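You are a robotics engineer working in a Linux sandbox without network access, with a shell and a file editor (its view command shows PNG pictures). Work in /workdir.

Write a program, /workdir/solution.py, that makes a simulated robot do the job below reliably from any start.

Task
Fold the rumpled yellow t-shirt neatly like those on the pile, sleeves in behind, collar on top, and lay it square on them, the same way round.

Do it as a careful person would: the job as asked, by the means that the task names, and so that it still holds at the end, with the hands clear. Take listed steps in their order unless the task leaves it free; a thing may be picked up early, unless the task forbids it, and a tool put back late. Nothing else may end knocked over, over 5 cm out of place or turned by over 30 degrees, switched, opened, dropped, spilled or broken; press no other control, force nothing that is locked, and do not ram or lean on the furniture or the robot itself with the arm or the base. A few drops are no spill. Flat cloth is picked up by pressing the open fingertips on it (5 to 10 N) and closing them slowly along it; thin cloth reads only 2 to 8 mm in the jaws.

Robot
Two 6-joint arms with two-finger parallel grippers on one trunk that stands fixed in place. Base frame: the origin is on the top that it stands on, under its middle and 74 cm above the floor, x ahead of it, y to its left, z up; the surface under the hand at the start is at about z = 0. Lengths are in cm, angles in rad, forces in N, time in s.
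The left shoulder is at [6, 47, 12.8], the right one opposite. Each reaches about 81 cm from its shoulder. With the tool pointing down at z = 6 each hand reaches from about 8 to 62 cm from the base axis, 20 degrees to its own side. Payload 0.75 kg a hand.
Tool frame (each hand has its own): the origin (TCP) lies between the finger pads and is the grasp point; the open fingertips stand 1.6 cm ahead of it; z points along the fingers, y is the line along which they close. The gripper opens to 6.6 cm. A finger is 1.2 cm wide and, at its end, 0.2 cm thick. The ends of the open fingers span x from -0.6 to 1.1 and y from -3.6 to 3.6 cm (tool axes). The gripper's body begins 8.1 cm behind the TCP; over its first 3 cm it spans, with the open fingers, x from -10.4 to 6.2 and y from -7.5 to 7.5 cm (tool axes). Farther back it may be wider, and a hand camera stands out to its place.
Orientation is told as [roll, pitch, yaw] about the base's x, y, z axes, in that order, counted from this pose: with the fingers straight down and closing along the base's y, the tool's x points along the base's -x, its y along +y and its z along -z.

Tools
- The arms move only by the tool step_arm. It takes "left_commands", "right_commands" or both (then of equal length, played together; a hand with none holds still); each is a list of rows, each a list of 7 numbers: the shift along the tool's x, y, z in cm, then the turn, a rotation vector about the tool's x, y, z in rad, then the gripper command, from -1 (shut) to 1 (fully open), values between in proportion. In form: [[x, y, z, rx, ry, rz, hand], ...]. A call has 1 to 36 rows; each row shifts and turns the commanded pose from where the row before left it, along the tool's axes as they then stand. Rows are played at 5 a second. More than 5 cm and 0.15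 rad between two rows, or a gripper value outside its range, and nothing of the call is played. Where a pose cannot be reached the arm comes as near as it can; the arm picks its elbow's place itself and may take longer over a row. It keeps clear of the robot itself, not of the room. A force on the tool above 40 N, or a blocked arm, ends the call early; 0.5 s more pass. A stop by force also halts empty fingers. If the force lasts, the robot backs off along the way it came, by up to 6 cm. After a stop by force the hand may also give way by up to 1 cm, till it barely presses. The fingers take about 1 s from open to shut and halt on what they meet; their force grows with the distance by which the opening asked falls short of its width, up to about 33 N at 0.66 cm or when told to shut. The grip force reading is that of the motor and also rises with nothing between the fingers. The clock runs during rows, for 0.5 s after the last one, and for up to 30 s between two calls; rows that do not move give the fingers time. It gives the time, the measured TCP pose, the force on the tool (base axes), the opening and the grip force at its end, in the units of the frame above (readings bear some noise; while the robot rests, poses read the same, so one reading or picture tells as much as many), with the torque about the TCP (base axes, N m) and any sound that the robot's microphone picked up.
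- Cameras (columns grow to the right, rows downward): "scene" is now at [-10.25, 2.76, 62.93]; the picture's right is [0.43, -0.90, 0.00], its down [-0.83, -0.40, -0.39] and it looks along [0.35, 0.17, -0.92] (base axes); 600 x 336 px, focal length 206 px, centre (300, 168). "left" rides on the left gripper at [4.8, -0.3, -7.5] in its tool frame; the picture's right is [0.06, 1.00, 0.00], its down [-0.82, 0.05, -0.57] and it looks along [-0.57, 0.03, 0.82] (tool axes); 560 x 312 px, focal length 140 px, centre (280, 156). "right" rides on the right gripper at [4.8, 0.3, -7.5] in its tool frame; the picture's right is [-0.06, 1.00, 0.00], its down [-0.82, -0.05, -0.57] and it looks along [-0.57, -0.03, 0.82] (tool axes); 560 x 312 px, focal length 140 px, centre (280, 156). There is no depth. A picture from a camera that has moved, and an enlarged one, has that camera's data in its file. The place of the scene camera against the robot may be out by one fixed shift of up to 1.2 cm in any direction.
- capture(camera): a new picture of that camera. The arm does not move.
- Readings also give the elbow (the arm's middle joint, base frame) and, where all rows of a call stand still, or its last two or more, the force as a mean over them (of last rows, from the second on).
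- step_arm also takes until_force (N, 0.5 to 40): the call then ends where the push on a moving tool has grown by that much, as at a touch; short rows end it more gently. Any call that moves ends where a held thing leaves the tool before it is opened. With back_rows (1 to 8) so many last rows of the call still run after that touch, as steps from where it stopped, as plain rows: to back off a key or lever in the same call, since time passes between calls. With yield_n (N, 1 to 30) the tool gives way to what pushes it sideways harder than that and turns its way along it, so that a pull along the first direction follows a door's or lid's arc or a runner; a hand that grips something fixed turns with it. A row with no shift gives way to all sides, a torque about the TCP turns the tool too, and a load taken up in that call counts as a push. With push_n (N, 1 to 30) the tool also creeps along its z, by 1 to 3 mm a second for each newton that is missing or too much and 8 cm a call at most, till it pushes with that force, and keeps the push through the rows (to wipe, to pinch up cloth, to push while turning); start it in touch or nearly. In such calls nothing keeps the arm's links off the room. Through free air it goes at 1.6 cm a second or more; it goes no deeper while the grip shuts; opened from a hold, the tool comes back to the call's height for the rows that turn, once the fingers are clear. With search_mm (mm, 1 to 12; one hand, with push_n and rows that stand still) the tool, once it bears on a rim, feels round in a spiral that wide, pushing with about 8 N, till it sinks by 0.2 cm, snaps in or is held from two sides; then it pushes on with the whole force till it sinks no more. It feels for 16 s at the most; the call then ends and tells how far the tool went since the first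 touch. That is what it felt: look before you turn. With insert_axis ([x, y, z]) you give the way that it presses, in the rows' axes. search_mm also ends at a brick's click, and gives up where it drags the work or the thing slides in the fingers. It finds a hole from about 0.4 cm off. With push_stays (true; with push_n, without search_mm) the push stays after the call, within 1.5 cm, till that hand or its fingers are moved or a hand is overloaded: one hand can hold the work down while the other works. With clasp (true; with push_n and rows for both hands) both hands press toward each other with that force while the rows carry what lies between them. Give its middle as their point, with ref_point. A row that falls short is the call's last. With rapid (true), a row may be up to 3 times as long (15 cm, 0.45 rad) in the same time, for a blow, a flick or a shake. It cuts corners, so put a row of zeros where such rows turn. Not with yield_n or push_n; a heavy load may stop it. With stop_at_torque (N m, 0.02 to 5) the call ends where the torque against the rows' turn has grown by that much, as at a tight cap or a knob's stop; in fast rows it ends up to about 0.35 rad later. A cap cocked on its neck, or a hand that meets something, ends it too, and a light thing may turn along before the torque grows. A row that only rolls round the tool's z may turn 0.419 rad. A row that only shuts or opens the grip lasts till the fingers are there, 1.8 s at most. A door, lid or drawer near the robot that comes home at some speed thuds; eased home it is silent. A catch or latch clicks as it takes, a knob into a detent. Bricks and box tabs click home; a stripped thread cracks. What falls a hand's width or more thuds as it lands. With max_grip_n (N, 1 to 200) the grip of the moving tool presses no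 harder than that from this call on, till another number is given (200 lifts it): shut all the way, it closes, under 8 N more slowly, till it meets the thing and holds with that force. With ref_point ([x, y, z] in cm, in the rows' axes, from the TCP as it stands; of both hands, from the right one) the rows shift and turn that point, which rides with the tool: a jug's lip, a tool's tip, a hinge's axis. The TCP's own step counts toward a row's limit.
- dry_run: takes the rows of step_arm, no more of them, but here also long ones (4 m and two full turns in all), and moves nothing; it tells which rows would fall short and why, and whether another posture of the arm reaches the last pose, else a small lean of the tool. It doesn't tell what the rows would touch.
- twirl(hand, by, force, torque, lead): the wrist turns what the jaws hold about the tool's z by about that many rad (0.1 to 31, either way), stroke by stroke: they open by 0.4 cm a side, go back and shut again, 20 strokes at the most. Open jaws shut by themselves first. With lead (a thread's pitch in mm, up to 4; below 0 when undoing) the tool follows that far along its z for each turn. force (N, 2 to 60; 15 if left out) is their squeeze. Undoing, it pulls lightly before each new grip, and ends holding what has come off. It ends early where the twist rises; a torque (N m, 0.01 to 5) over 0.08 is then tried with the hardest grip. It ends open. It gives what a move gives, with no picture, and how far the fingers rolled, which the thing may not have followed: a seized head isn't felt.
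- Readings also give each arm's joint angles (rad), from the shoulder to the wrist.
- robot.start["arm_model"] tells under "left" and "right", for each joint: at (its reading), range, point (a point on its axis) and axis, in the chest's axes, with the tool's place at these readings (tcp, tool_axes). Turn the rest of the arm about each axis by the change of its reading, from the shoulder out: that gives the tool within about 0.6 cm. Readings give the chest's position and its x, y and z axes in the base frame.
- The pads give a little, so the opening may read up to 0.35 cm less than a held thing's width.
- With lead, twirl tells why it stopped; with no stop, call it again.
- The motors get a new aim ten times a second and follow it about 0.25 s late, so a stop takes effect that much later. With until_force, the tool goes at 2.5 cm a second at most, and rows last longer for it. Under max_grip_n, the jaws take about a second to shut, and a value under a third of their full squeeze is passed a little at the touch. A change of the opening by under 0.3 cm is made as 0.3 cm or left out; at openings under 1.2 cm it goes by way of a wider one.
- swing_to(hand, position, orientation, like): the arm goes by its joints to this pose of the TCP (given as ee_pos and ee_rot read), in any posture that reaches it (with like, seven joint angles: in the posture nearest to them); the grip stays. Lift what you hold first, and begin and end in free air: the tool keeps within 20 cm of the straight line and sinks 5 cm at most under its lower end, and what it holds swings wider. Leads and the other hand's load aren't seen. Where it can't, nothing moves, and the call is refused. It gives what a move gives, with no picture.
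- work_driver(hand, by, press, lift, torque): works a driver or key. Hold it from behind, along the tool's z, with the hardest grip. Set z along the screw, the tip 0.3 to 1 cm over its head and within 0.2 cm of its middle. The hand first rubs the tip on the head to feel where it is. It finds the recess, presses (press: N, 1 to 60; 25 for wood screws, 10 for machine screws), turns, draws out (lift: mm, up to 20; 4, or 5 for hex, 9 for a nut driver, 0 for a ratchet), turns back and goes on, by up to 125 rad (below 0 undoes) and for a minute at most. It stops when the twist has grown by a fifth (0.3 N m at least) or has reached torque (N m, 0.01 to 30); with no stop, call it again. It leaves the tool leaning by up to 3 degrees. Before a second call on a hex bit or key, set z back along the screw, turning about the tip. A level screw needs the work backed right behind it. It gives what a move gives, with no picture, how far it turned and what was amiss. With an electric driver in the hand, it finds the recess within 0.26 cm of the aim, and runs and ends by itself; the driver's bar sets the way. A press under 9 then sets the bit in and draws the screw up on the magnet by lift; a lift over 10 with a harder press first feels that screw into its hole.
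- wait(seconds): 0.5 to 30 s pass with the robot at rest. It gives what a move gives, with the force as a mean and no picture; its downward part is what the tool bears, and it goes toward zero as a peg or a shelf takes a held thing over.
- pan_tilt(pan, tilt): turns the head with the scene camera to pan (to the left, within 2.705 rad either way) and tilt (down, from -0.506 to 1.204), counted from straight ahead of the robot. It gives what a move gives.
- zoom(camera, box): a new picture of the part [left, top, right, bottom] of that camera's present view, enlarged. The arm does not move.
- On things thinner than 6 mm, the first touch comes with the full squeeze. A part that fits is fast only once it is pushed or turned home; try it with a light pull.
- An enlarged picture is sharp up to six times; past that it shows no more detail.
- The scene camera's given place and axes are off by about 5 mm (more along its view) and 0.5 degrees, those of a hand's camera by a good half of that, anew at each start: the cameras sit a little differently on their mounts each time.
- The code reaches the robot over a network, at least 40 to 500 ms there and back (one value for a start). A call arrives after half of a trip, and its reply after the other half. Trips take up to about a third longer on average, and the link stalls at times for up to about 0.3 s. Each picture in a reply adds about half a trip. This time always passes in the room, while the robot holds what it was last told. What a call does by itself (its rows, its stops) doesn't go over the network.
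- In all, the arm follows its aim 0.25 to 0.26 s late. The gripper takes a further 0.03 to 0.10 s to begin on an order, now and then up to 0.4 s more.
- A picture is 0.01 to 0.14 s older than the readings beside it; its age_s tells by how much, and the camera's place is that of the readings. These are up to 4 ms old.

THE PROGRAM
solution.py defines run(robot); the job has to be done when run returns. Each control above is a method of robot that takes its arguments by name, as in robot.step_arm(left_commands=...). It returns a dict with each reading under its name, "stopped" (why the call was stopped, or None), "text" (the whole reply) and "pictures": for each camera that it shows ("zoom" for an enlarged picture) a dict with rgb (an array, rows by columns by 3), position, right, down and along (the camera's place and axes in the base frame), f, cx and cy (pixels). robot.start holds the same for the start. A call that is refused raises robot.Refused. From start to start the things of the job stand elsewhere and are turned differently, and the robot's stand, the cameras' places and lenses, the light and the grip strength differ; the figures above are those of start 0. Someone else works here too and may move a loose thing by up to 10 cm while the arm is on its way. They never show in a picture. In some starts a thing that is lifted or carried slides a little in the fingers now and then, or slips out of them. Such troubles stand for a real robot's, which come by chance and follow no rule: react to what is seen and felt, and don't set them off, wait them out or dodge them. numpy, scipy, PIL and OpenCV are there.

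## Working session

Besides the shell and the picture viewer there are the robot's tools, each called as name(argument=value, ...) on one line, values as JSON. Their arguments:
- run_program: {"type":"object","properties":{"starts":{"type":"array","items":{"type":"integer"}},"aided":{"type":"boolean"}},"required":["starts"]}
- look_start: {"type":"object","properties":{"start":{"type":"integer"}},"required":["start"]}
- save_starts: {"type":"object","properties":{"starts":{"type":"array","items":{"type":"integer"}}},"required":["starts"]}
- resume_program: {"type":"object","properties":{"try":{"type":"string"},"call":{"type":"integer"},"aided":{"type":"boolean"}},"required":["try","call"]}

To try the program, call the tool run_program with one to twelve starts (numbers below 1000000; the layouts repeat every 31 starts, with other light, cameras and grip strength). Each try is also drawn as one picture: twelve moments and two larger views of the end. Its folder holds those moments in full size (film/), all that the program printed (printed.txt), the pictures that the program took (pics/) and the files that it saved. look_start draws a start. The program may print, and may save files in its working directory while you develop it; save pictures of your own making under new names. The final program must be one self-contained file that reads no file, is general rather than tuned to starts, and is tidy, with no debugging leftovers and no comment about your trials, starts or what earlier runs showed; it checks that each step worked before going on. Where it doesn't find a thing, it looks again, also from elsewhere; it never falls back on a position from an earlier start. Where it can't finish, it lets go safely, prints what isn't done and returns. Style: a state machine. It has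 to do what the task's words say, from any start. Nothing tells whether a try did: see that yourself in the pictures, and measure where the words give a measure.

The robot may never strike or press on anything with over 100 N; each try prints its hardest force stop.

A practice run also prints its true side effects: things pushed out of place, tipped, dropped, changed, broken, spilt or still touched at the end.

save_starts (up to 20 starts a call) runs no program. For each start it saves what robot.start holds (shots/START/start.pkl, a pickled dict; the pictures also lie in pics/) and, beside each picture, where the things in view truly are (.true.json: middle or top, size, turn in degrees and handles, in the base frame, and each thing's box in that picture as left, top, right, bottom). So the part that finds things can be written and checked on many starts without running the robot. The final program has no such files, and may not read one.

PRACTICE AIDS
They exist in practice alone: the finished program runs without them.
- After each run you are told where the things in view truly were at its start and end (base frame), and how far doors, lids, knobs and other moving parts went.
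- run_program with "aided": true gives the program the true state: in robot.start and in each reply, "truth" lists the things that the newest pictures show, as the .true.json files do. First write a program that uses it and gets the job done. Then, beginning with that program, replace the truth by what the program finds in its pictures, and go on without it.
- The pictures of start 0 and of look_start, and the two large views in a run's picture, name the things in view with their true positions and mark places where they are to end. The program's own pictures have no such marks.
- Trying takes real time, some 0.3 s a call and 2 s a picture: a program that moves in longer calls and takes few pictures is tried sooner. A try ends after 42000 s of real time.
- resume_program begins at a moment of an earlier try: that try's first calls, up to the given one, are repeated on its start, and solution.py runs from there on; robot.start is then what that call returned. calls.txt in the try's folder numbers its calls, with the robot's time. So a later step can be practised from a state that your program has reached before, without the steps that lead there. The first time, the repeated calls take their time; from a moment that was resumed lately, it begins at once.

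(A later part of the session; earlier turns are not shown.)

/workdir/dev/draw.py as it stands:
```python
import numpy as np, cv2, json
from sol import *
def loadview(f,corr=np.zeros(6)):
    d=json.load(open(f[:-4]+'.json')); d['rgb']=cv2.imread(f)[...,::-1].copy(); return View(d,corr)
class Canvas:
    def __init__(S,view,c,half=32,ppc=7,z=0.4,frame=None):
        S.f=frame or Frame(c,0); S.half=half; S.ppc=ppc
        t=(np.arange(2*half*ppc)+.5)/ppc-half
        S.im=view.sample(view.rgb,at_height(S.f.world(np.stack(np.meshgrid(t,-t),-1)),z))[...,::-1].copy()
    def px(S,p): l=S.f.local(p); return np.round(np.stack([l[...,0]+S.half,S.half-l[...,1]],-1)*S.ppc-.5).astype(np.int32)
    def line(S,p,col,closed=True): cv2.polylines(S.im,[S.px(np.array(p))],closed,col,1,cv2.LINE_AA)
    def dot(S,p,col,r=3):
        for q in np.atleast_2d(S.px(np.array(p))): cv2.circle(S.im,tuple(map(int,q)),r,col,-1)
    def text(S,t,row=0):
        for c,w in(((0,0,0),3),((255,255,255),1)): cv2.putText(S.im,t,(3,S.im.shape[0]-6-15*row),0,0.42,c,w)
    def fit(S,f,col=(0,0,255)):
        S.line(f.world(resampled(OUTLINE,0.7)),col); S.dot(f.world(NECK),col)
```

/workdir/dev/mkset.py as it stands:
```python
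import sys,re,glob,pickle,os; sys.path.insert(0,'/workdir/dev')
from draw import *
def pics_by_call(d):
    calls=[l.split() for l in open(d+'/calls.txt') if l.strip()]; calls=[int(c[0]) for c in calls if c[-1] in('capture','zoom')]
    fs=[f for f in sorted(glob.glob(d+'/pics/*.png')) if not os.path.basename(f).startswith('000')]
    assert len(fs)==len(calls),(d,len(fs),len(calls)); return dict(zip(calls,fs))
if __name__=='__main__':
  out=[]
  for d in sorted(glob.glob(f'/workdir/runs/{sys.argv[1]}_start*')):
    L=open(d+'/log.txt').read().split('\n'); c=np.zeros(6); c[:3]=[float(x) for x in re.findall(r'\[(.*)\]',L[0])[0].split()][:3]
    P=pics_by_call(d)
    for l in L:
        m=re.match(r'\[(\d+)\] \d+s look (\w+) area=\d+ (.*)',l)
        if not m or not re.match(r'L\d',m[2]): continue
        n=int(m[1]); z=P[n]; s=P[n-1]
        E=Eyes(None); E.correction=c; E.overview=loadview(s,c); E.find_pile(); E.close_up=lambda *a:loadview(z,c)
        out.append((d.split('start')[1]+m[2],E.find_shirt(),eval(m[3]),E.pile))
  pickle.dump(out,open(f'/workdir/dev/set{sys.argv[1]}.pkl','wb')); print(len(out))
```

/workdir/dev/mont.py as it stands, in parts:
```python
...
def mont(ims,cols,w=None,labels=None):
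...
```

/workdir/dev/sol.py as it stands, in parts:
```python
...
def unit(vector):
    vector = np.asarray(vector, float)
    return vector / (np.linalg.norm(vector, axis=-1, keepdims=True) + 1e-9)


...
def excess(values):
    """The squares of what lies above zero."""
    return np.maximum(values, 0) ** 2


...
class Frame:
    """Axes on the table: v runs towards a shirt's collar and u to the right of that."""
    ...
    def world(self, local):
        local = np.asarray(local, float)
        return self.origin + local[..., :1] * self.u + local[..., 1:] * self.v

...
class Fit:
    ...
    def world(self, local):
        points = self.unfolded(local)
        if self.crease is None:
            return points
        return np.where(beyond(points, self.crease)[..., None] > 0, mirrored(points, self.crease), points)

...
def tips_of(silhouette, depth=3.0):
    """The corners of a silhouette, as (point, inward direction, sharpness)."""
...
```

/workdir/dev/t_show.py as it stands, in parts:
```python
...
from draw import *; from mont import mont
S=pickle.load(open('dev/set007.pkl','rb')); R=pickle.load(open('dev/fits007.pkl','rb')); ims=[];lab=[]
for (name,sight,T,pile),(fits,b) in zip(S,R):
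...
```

View /workdir/view/a.png

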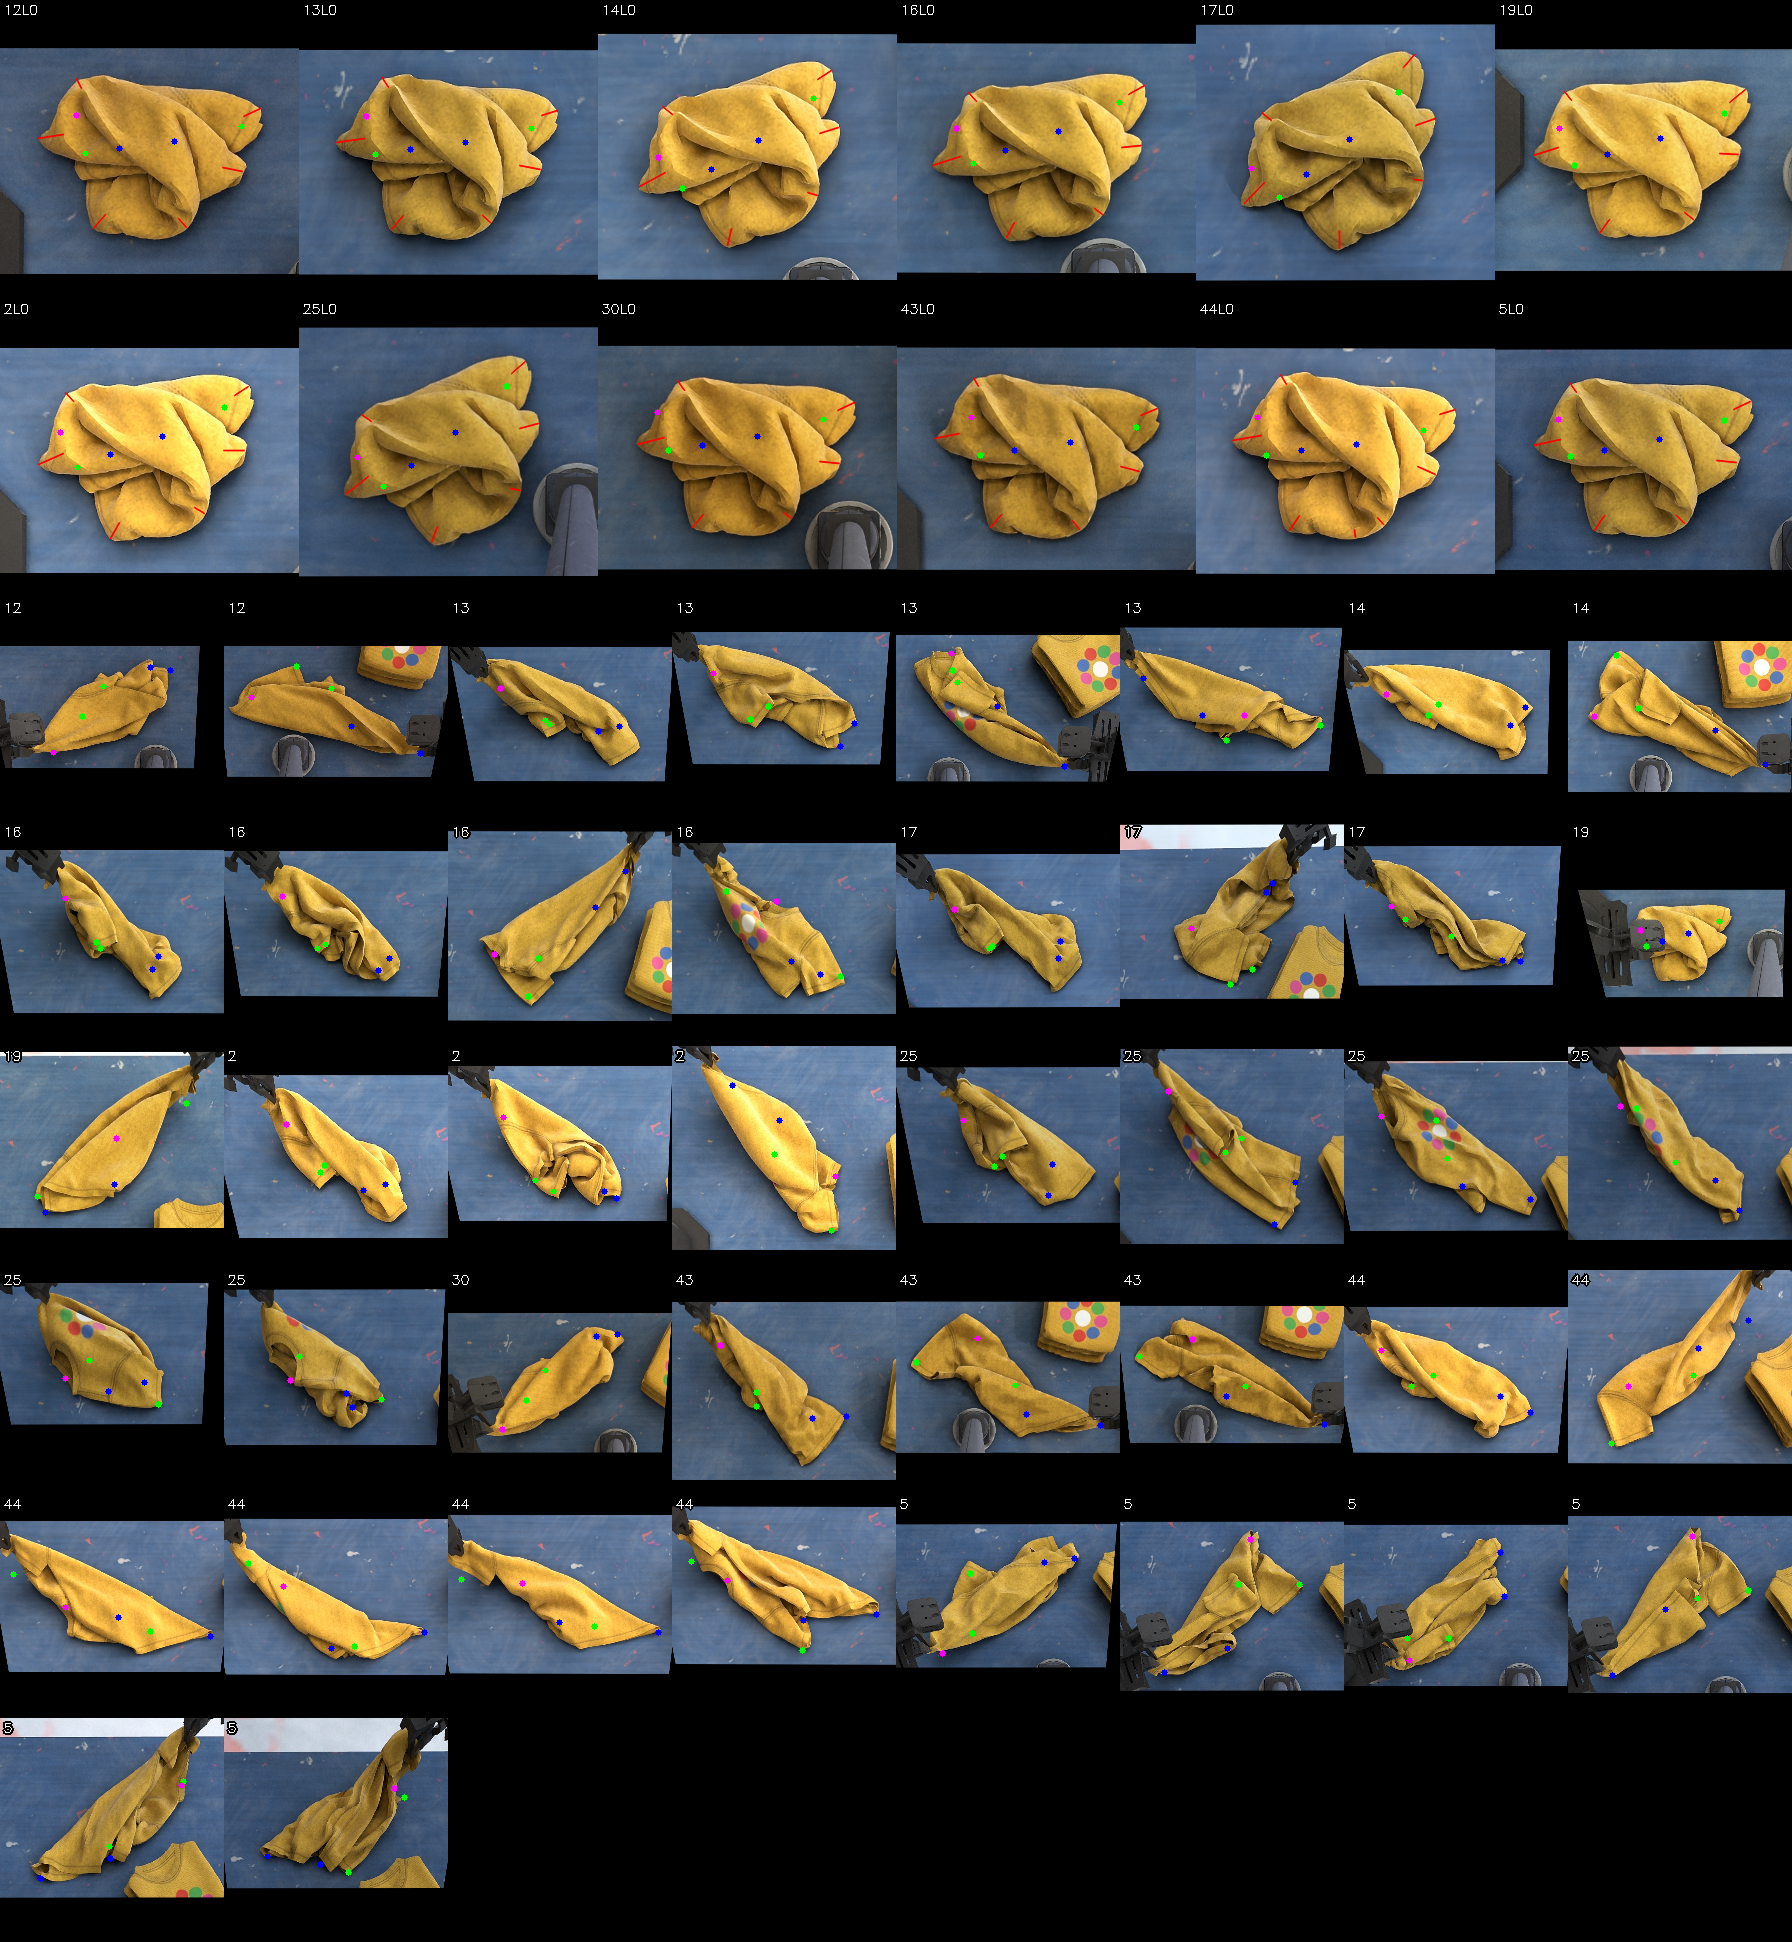

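```bash
cd /workdir; cat > /tmp/hem.py <<'E'
import sys,pickle; sys.path.insert(0,'/workdir/dev')
from draw import *; from mont import mont
np.set_printoptions(precision=1,suppress=True)
def hem_candidates(sil):
    O=sil.outline; n=len(O); out=[]
    idx=[int(np.linalg.norm(O-p,axis=1).argmin()) for p,_,s in tips_of(sil) if s>0.6]
    for i in idx:
        for j in idx:
            m=(j-i)%n; c=np.linalg.norm(O[j]-O[i])
            if not 23<c<36 or m*.25>1.3*c: continue
            u=unit(O[j]-O[i]); mid=(O[i]+O[j])/2; v=np.array([-u[1],u[0]]); v*=np.sign((sil.centre-mid)@v)
            dev=np.abs((O[(i+np.arange(m))%n]-mid)@v).mean()
            fl=[]
            for k,st in((i,-1),(j,1)):
                q=O[(k+st*np.arange(12,76))%n]-O[k]; a=np.arctan2(-st*(q@u),q@v); am=np.median(a)
                fl.append((np.degrees(am),np.abs(q@(v*math.sin(am)+st*u*math.cos(am))).mean()))
            depth=((O-mid)@v).max()
            score=((c-30.8)/2.5)**2+(dev/.9)**2+sum((a/(12 if a<0 else 28))**2+(s/1.)**2 for a,s in fl)+excess((34-depth)/4)+excess((depth-47)/2)
            out.append((score,O[i],O[j],c,dev,fl,depth))
    return sorted(out,key=lambda t:t[0])
S=pickle.load(open('dev/set007.pkl','rb'))
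for name,sight,T,pile in S:
    if name.endswith('L0'): continue
    H=np.array(T[0])[:2,:2]
    for r,(sc,a,b,c,dev,fl,depth) in enumerate(hem_candidates(sight.silhouette)[:2]):
        e=min(max(np.linalg.norm(a-H[0]),np.linalg.norm(b-H[1])),max(np.linalg.norm(a-H[1]),np.linalg.norm(b-H[0])))
        if sc<14 or e<6: print(name,r,'OK ' if e<6 else 'BAD',f'{sc:.1f} e={e:.1f} c={c:.1f} dev={dev:.1f}',np.array(fl).ravel(),f'{depth:.0f}')
E
python /tmp/hem.py
```

```text
12L1 0 OK  1.7 e=1.5 c=29.9 dev=0.1 [-6.9  0.6 22.   0.5] 43
12L1 1 BAD 8.9 e=33.9 c=33.1 dev=1.8 [-14.8   0.3 -13.4   0.1] 30
12L2 0 OK  2.1 e=2.8 c=30.5 dev=0.8 [ 1.6  0.6 25.7  0.3] 41
12L2 1 BAD 13.5 e=35.6 c=34.9 dev=1.6 [-23.2   1.  -16.2   0.5] 30
12L3 0 OK  0.4 e=3.0 c=29.9 dev=0.2 [-5.8  0.1  0.9  0.1] 43
12L3 1 BAD 10.5 e=29.1 c=29.7 dev=1.6 [ -9.7   0.2 -30.7   0.2] 41
12L4 0 OK  0.6 e=4.3 c=30.0 dev=0.4 [-2.4  0.3 -3.9  0.1] 40
12L4 1 BAD 9.4 e=31.4 c=29.8 dev=1.0 [-13.3   0.4 -30.5   0.4] 39
12L5 0 OK  0.4 e=2.9 c=30.2 dev=0.2 [-3.1  0.4 -2.3  0.1] 43
13L2 0 BAD 7.4 e=45.1 c=24.9 dev=0.5 [ 8.7  0.1 -7.7  1. ] 44
13L2 1 BAD 10.6 e=33.7 c=33.8 dev=0.7 [-13.    0.2 -18.    0.3] 25
13L3 0 OK  2.7 e=3.7 c=29.8 dev=0.9 [-6.2  0.1 29.4  0.4] 39
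13L4 0 OK  0.6 e=2.9 c=30.4 dev=0.2 [-5.9  0.3  5.1  0.3] 43
14L1 0 BAD 13.9 e=42.7 c=25.4 dev=2.1 [25.9  1.3 -2.8  1. ] 32
14L2 0 BAD 13.8 e=20.9 c=34.0 dev=2.7 [-17.1   0.4  22.7   0.5] 46
14L3 0 OK  2.3 e=2.9 c=28.6 dev=0.4 [  3.8   0.2 -12.4   0.5] 42
14L3 1 BAD 11.3 e=34.7 c=35.8 dev=0.7 [-29.4   0.7   9.    0.3] 35
14L4 0 BAD 2.9 e=31.9 c=31.4 dev=0.6 [-12.    0.3 -11.2   0.6] 36
14L4 1 OK  3.9 e=3.5 c=28.3 dev=1.0 [ -4.5   0.4 -10.3   0.7] 39
14L5 0 OK  0.5 e=3.1 c=30.8 dev=0.4 [-5.1  0.4  0.8  0.1] 42
14L5 1 BAD 8.5 e=33.9 c=34.2 dev=0.8 [-26.4   0.9  -5.6   0.4] 37
16L2 0 BAD 11.9 e=38.7 c=27.1 dev=2.4 [20.6  1.   5.1  0.9] 34
16L4 0 OK  0.3 e=2.3 c=31.5 dev=0.3 [-1.8  0.1  0.2  0.1] 36
16L4 1 BAD 1.8 e=31.7 c=32.6 dev=0.7 [-1.8  0.6 -5.1  0.1] 41
16L5 0 OK  0.8 e=2.3 c=30.7 dev=0.6 [-4.3  0.1 -3.9  0.4] 43
16L5 1 BAD 8.6 e=33.9 c=35.0 dev=1.1 [-19.4   0.3 -14.6   0.4] 40
17L2 0 BAD 6.2 e=25.2 c=32.7 dev=1.1 [-4.1  0.5 11.9  1.8] 32
17L2 1 BAD 9.1 e=34.1 c=32.2 dev=1.8 [ 2.   1.7 13.   1.1] 33
17L3 0 BAD 10.3 e=25.7 c=32.5 dev=1.8 [-20.6   0.7  14.1   1.5] 34
17L3 1 BAD 11.0 e=40.4 c=31.9 dev=2.2 [18.4  1.8 12.5  0.9] 34
2L1 0 BAD 13.1 e=42.4 c=27.4 dev=2.6 [29.8  0.5 -0.8  1.3] 33
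2L2 0 OK  1.6 e=2.6 c=29.2 dev=0.4 [-0.6  0.2  9.2  0.9] 42
2L2 1 BAD 4.1 e=43.5 c=29.4 dev=1.4 [11.5  0.5 11.   1. ] 43
2L3 0 BAD 12.5 e=20.0 c=35.1 dev=2.4 [ 21.9   0.2 -13.8   0.4] 48
25L1 0 BAD 10.8 e=42.2 c=27.7 dev=2.2 [20.1  0.7  4.1  1.5] 38
25L2 0 OK  4.6 e=5.7 c=26.4 dev=0.4 [-1.7  0.7 25.3  0.1] 41
25L2 1 BAD 11.8 e=25.4 c=27.6 dev=0.5 [27.4  0.4 18.3  1.2] 23
25L3 0 OK  6.7 e=5.3 c=26.8 dev=0.8 [-12.2   0.4  15.6   1.3] 40
25L4 0 BAD 4.4 e=8.7 c=28.3 dev=0.8 [-3.6  1.1 28.8  0.3] 41
25L5 0 BAD 3.6 e=31.2 c=30.9 dev=1.0 [23.4  1.  -0.9  0.7] 32
25L5 1 BAD 4.8 e=31.2 c=31.1 dev=1.7 [-9.4  0.3 10.5  0.3] 32
30L1 0 OK  3.3 e=1.9 c=29.6 dev=1.4 [ 0.   0.1 14.6  0.6] 42
43L3 0 OK  10.4 e=1.4 c=27.2 dev=2.4 [ -1.5   0.4 -10.3   0.3] 38
43L4 0 OK  1.7 e=2.1 c=28.9 dev=0.4 [-8.   0.3 -6.8  0.1] 42
43L5 0 OK  3.1 e=4.8 c=31.4 dev=1.2 [9.2 1.1 3.8 0.2] 38
43L5 1 BAD 6.7 e=32.1 c=33.0 dev=1.5 [ -9.6   0.1 -17.2   0.6] 38
44L1 0 OK  10.7 e=1.2 c=25.5 dev=1.5 [-16.    0.2   8.2   1.2] 44
5L1 0 OK  5.7 e=3.8 c=26.0 dev=0.7 [-4.3  0.4 24.2  0.6] 40
5L2 0 BAD 13.8 e=7.2 c=27.3 dev=2.2 [47.   1.2 10.7  1.1] 39
5L3 0 OK  1.7 e=4.1 c=29.4 dev=0.3 [-4.   0.5 22.6  0.5] 41
5L4 0 OK  9.5 e=5.7 c=31.8 dev=2.1 [47.6  0.9  7.7  0.1] 36
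5L5 0 BAD 8.1 e=7.7 c=30.7 dev=0.7 [ 21.7   1.3 -26.    0.7] 36
5L5 1 BAD 11.6 e=35.2 c=33.9 dev=1.7 [-9.5  0.1 11.4  2.3] 32
```

```bash
cd /workdir; grep -A14 "look L5" runs/007_start16/log.txt | cut -c1-230; grep -A14 "look L5" runs/007_start12/log.txt | cut -c1-230; cat > /tmp/h.py <<'E'
import sys,pickle,re; sys.path.insert(0,'/workdir/dev')
from draw import *; from mont import mont
from mkset import pics_by_call
S=pickle.load(open('dev/set007.pkl','rb')); R=pickle.load(open('dev/fits007.pkl','rb')); ims=[]
for no in (16,12):
    k=[s[0] for s in S].index(f'{no}L5'); F=R[k][1].frame; d=f'runs/007_start{no}'; P=pics_by_call(d)
    L=open(d+'/log.txt').read().split('\n'); c=np.zeros(6); c[:3]=[float(x) for x in re.findall(r'\[(.*)\]',L[0])[0].split()][:3]
    on=False; dots=[]; n=0
    for l in L:
        if 'look L5' in l: on=True
        if not on: continue
        if re.search('pinch|over',l): dots+=[(np.array(x.split(),float),'pinch' in l) for x in re.findall(r'[lr] \[([^\]]*)\] e',l)]
        m=re.match(r'\[(\d+)\] \d+s look',l)
        if m and n<3:
            C=Canvas(loadview(P[int(m[1])],c),None,27,11,.6,Frame(F.world((0,22)),F.angle)); n+=1
            for u in(-9.3,0,9.3): C.line(F.world([(u,0),(u,44)]),(255,255,255),False)
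            for p,a in dots: C.dot(p[:2],(0,0,255) if a else (255,0,0),4)
            dots=[]; ims.append(C.im)
cv2.imwrite('view/a.png',mont(ims,3))
E
python /tmp/h.py
```

```text
[130] 276s look L5 area=1433 ([[10.0, 16.4, 0.2], [8.8, -11.3, 0.6], [40.7, -13.8, 0.1], [41.0, 19.8, 0.1]], [50.3, 3.8, 0.2], 0.92, 3.0)
   fits c0.64 c0.66 c0.80 c0.85 F0.87
   fold both1 cost 1.6 {'left': (-1, 5, 20), 'right': (-179, 0, 20)}
[133] 293s/5565 pinch both1 | l [ 10.8 -11.4   0.8] e=[ 0.4 -0.4  0.6] F=[-0.3  7.1  8.2] w=0.31 | r [ 41.3 -16.1   0.4] e=[ 0.1 -0.3  0.6] F=[-3.6 -4.3  8. ] w=0.39
[134] 297s/5640 over | l [10.3 -4.   1.8] e=[ 0.1 -0.6  0.2] F=[ 1.5 -8.7  6.4] w=0.31 | r [41.1  2.5  1.4] e=[ 0.1 -0.7 -0.2] F=[-0.7 -1.9  3.2] w=0.39
[137] 299s/5701 unpleat | l [10.4 -3.7  1.8] e=[ 0.2 -0.9  1.7] F=[  1.2 -11.5   8.1] w=0.31 | r [41.1  3.3  1.3] e=[ 0.3 -0.6  0.4] F=[-4.1 -6.8  8.3] w=0.39
[142] 306s look side1 area=1005 ([[9.9, 16.8, 0.2], [9.8, -2.9, 1.7], [39.3, 5.4, 0.9], [40.8, 19.9, 0.1]], [49.3, 3.8, 0.2], 0.65, 3.5)
   fold both-1 cost 1.2 {'left': (5, 0, 5), 'right': (-179, 25, 25)}
[145] 320s/5986 pinch both-1 | l [40.3 22.4  0.3] e=[-0.3 -0.8  0.6] F=[-2.9  0.5  9.2] w=0.45 | r [10.6 18.3  1.3] e=[ 0.1 -0.6  0.6] F=[ -0.4 -11.3   8.4] w=0.25
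[146] 324s/6046 over | l [40.7  3.8  1.7] e=[-0.2 -0.   0.1] F=[-9.2 10.6  3.8] w=0.45 | r [11.2  7.1  1.4] e=[ 0.  -0.6 -0.2] F=[0.4 6.1 5.1] w=0.22
[149] 327s/6125 unpleat | l [41.6  3.5  1.6] e=[ 0.7 -0.3  1.1] F=[ 4.9 -3.3 10.8] w=3.47 | r [12.3  7.8  1.5] e=[ 1.2 -0.6  0.6] F=[ 2.6 -2.1  9.2] w=3.47
[154] 334s look side-1 area=598 ([[9.2, 10.1, 2.0], [8.7, -3.0, 1.6], [38.2, 4.9, 0.8], [39.6, 1.2, 2.7]], [48.4, 4.0, 0.2], 0.4, 4.9)
   strip -2.0078079661137775 41.68109240292467 [-10.2   7.6]
   fold half2 cost 2.1 {'left': (-6, 30, 30), 'right': (-174, 30, 30)}
[157] 347s/6338 pinch half2 | l [9.  9.1 1. ] e=[ 0.1 -0.6  0.6] F=[1.1 3.2 9. ] w=0.34 | r [ 8.3 -4.2  1. ] e=[-0.6 -1.2  0.6] F=[-2.5 -5.3  8.4] w=0.0
[110] 236s look L5 area=1342 ([[43.5, -11.6, 0.3], [51.9, 14.6, 0.5], [25.1, 33.6, 1.0], [16.5, -8.4, 0.2]], [10.7, 15.0, 0.2], 0.88, 2.4)
   fits c0.90 c0.93 c0.75 c1.11 F1.15
   fold both1 cost 112.9 {'left': (-14, 0, 30), 'right': (144, 50, 35)}
   fold s1 cost 0.2 {'left': (-14, 0, 30)}
[113] 247s/4145 pinch s1 | l [26.  31.   0.3] e=[ 0.8 -0.1  0.6] F=[ 1.4 -1.1  9.8] w=0.33
[114] 251s/4230 over | l [20.1 10.8  1.6] e=[ 0.6  0.5 -0. ] F=[-2.1  7.9  1.9] w=0.3
[121] 259s look s1 area=1047 ([[43.5, -11.6, 0.3], [50.4, 14.5, 0.9], [19.0, 13.4, 2.0], [16.4, -8.4, 0.2]], [10.6, 15.1, 0.2], 0.69, 3.3)
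   fold h1 cost 0.9 {'left': (-16, 0, 5)}
[124] 273s/4461 pinch h1 | l [50.6 14.9  0.3] e=[0.8 0.1 0.6] F=[ 5.  -2.5  9.1] w=0.33
[125] 274s/4481 over | l [49.6 10.7  1.4] e=[ 0.6  0.6 -0.2] F=[-4.3  4.8  1.8] w=0.33
[132] 282s look h1 area=1039 ([[43.5, -11.6, 0.3], [48.6, 9.2, 1.2], [19.7, 13.8, 1.9], [16.4, -8.4, 0.2]], [10.6, 15.1, 0.2], 0.68, 3.3)
   fold both-1 cost 1.2 {'left': (-14, 0, 30), 'right': (160, 0, 15)}
[135] 296s/4711 pinch both-1 | l [16.5 -6.7  0.4] e=[0.7 0.1 0.6] F=[-1.3  5.6  7.9] w=0.41 | r [42.5 -9.7  0.1] e=[-0.5  0.8  0.6] F=[0.1 1.8 9.5] w=0.81
[136] 299s/4787 over | l [21.5  8.9  2.1] e=[0.5 0.1 0.5] F=[ 0.  -2.4  3.8] w=0.37 | r [45.3 -2.6  1.7] e=[-0.  -0.1  0.1] F=[-1.1 -0.5  2.1] w=0.3
[143] 308s look side-1 area=739 ([[45.6, -4.1, 0.7], [48.7, 9.2, 1.2], [19.6, 14.2, 2.1], [21.2, 6.5, 4.2]], [10.5, 15.1, 0.2], 0.48, 4.9)
```

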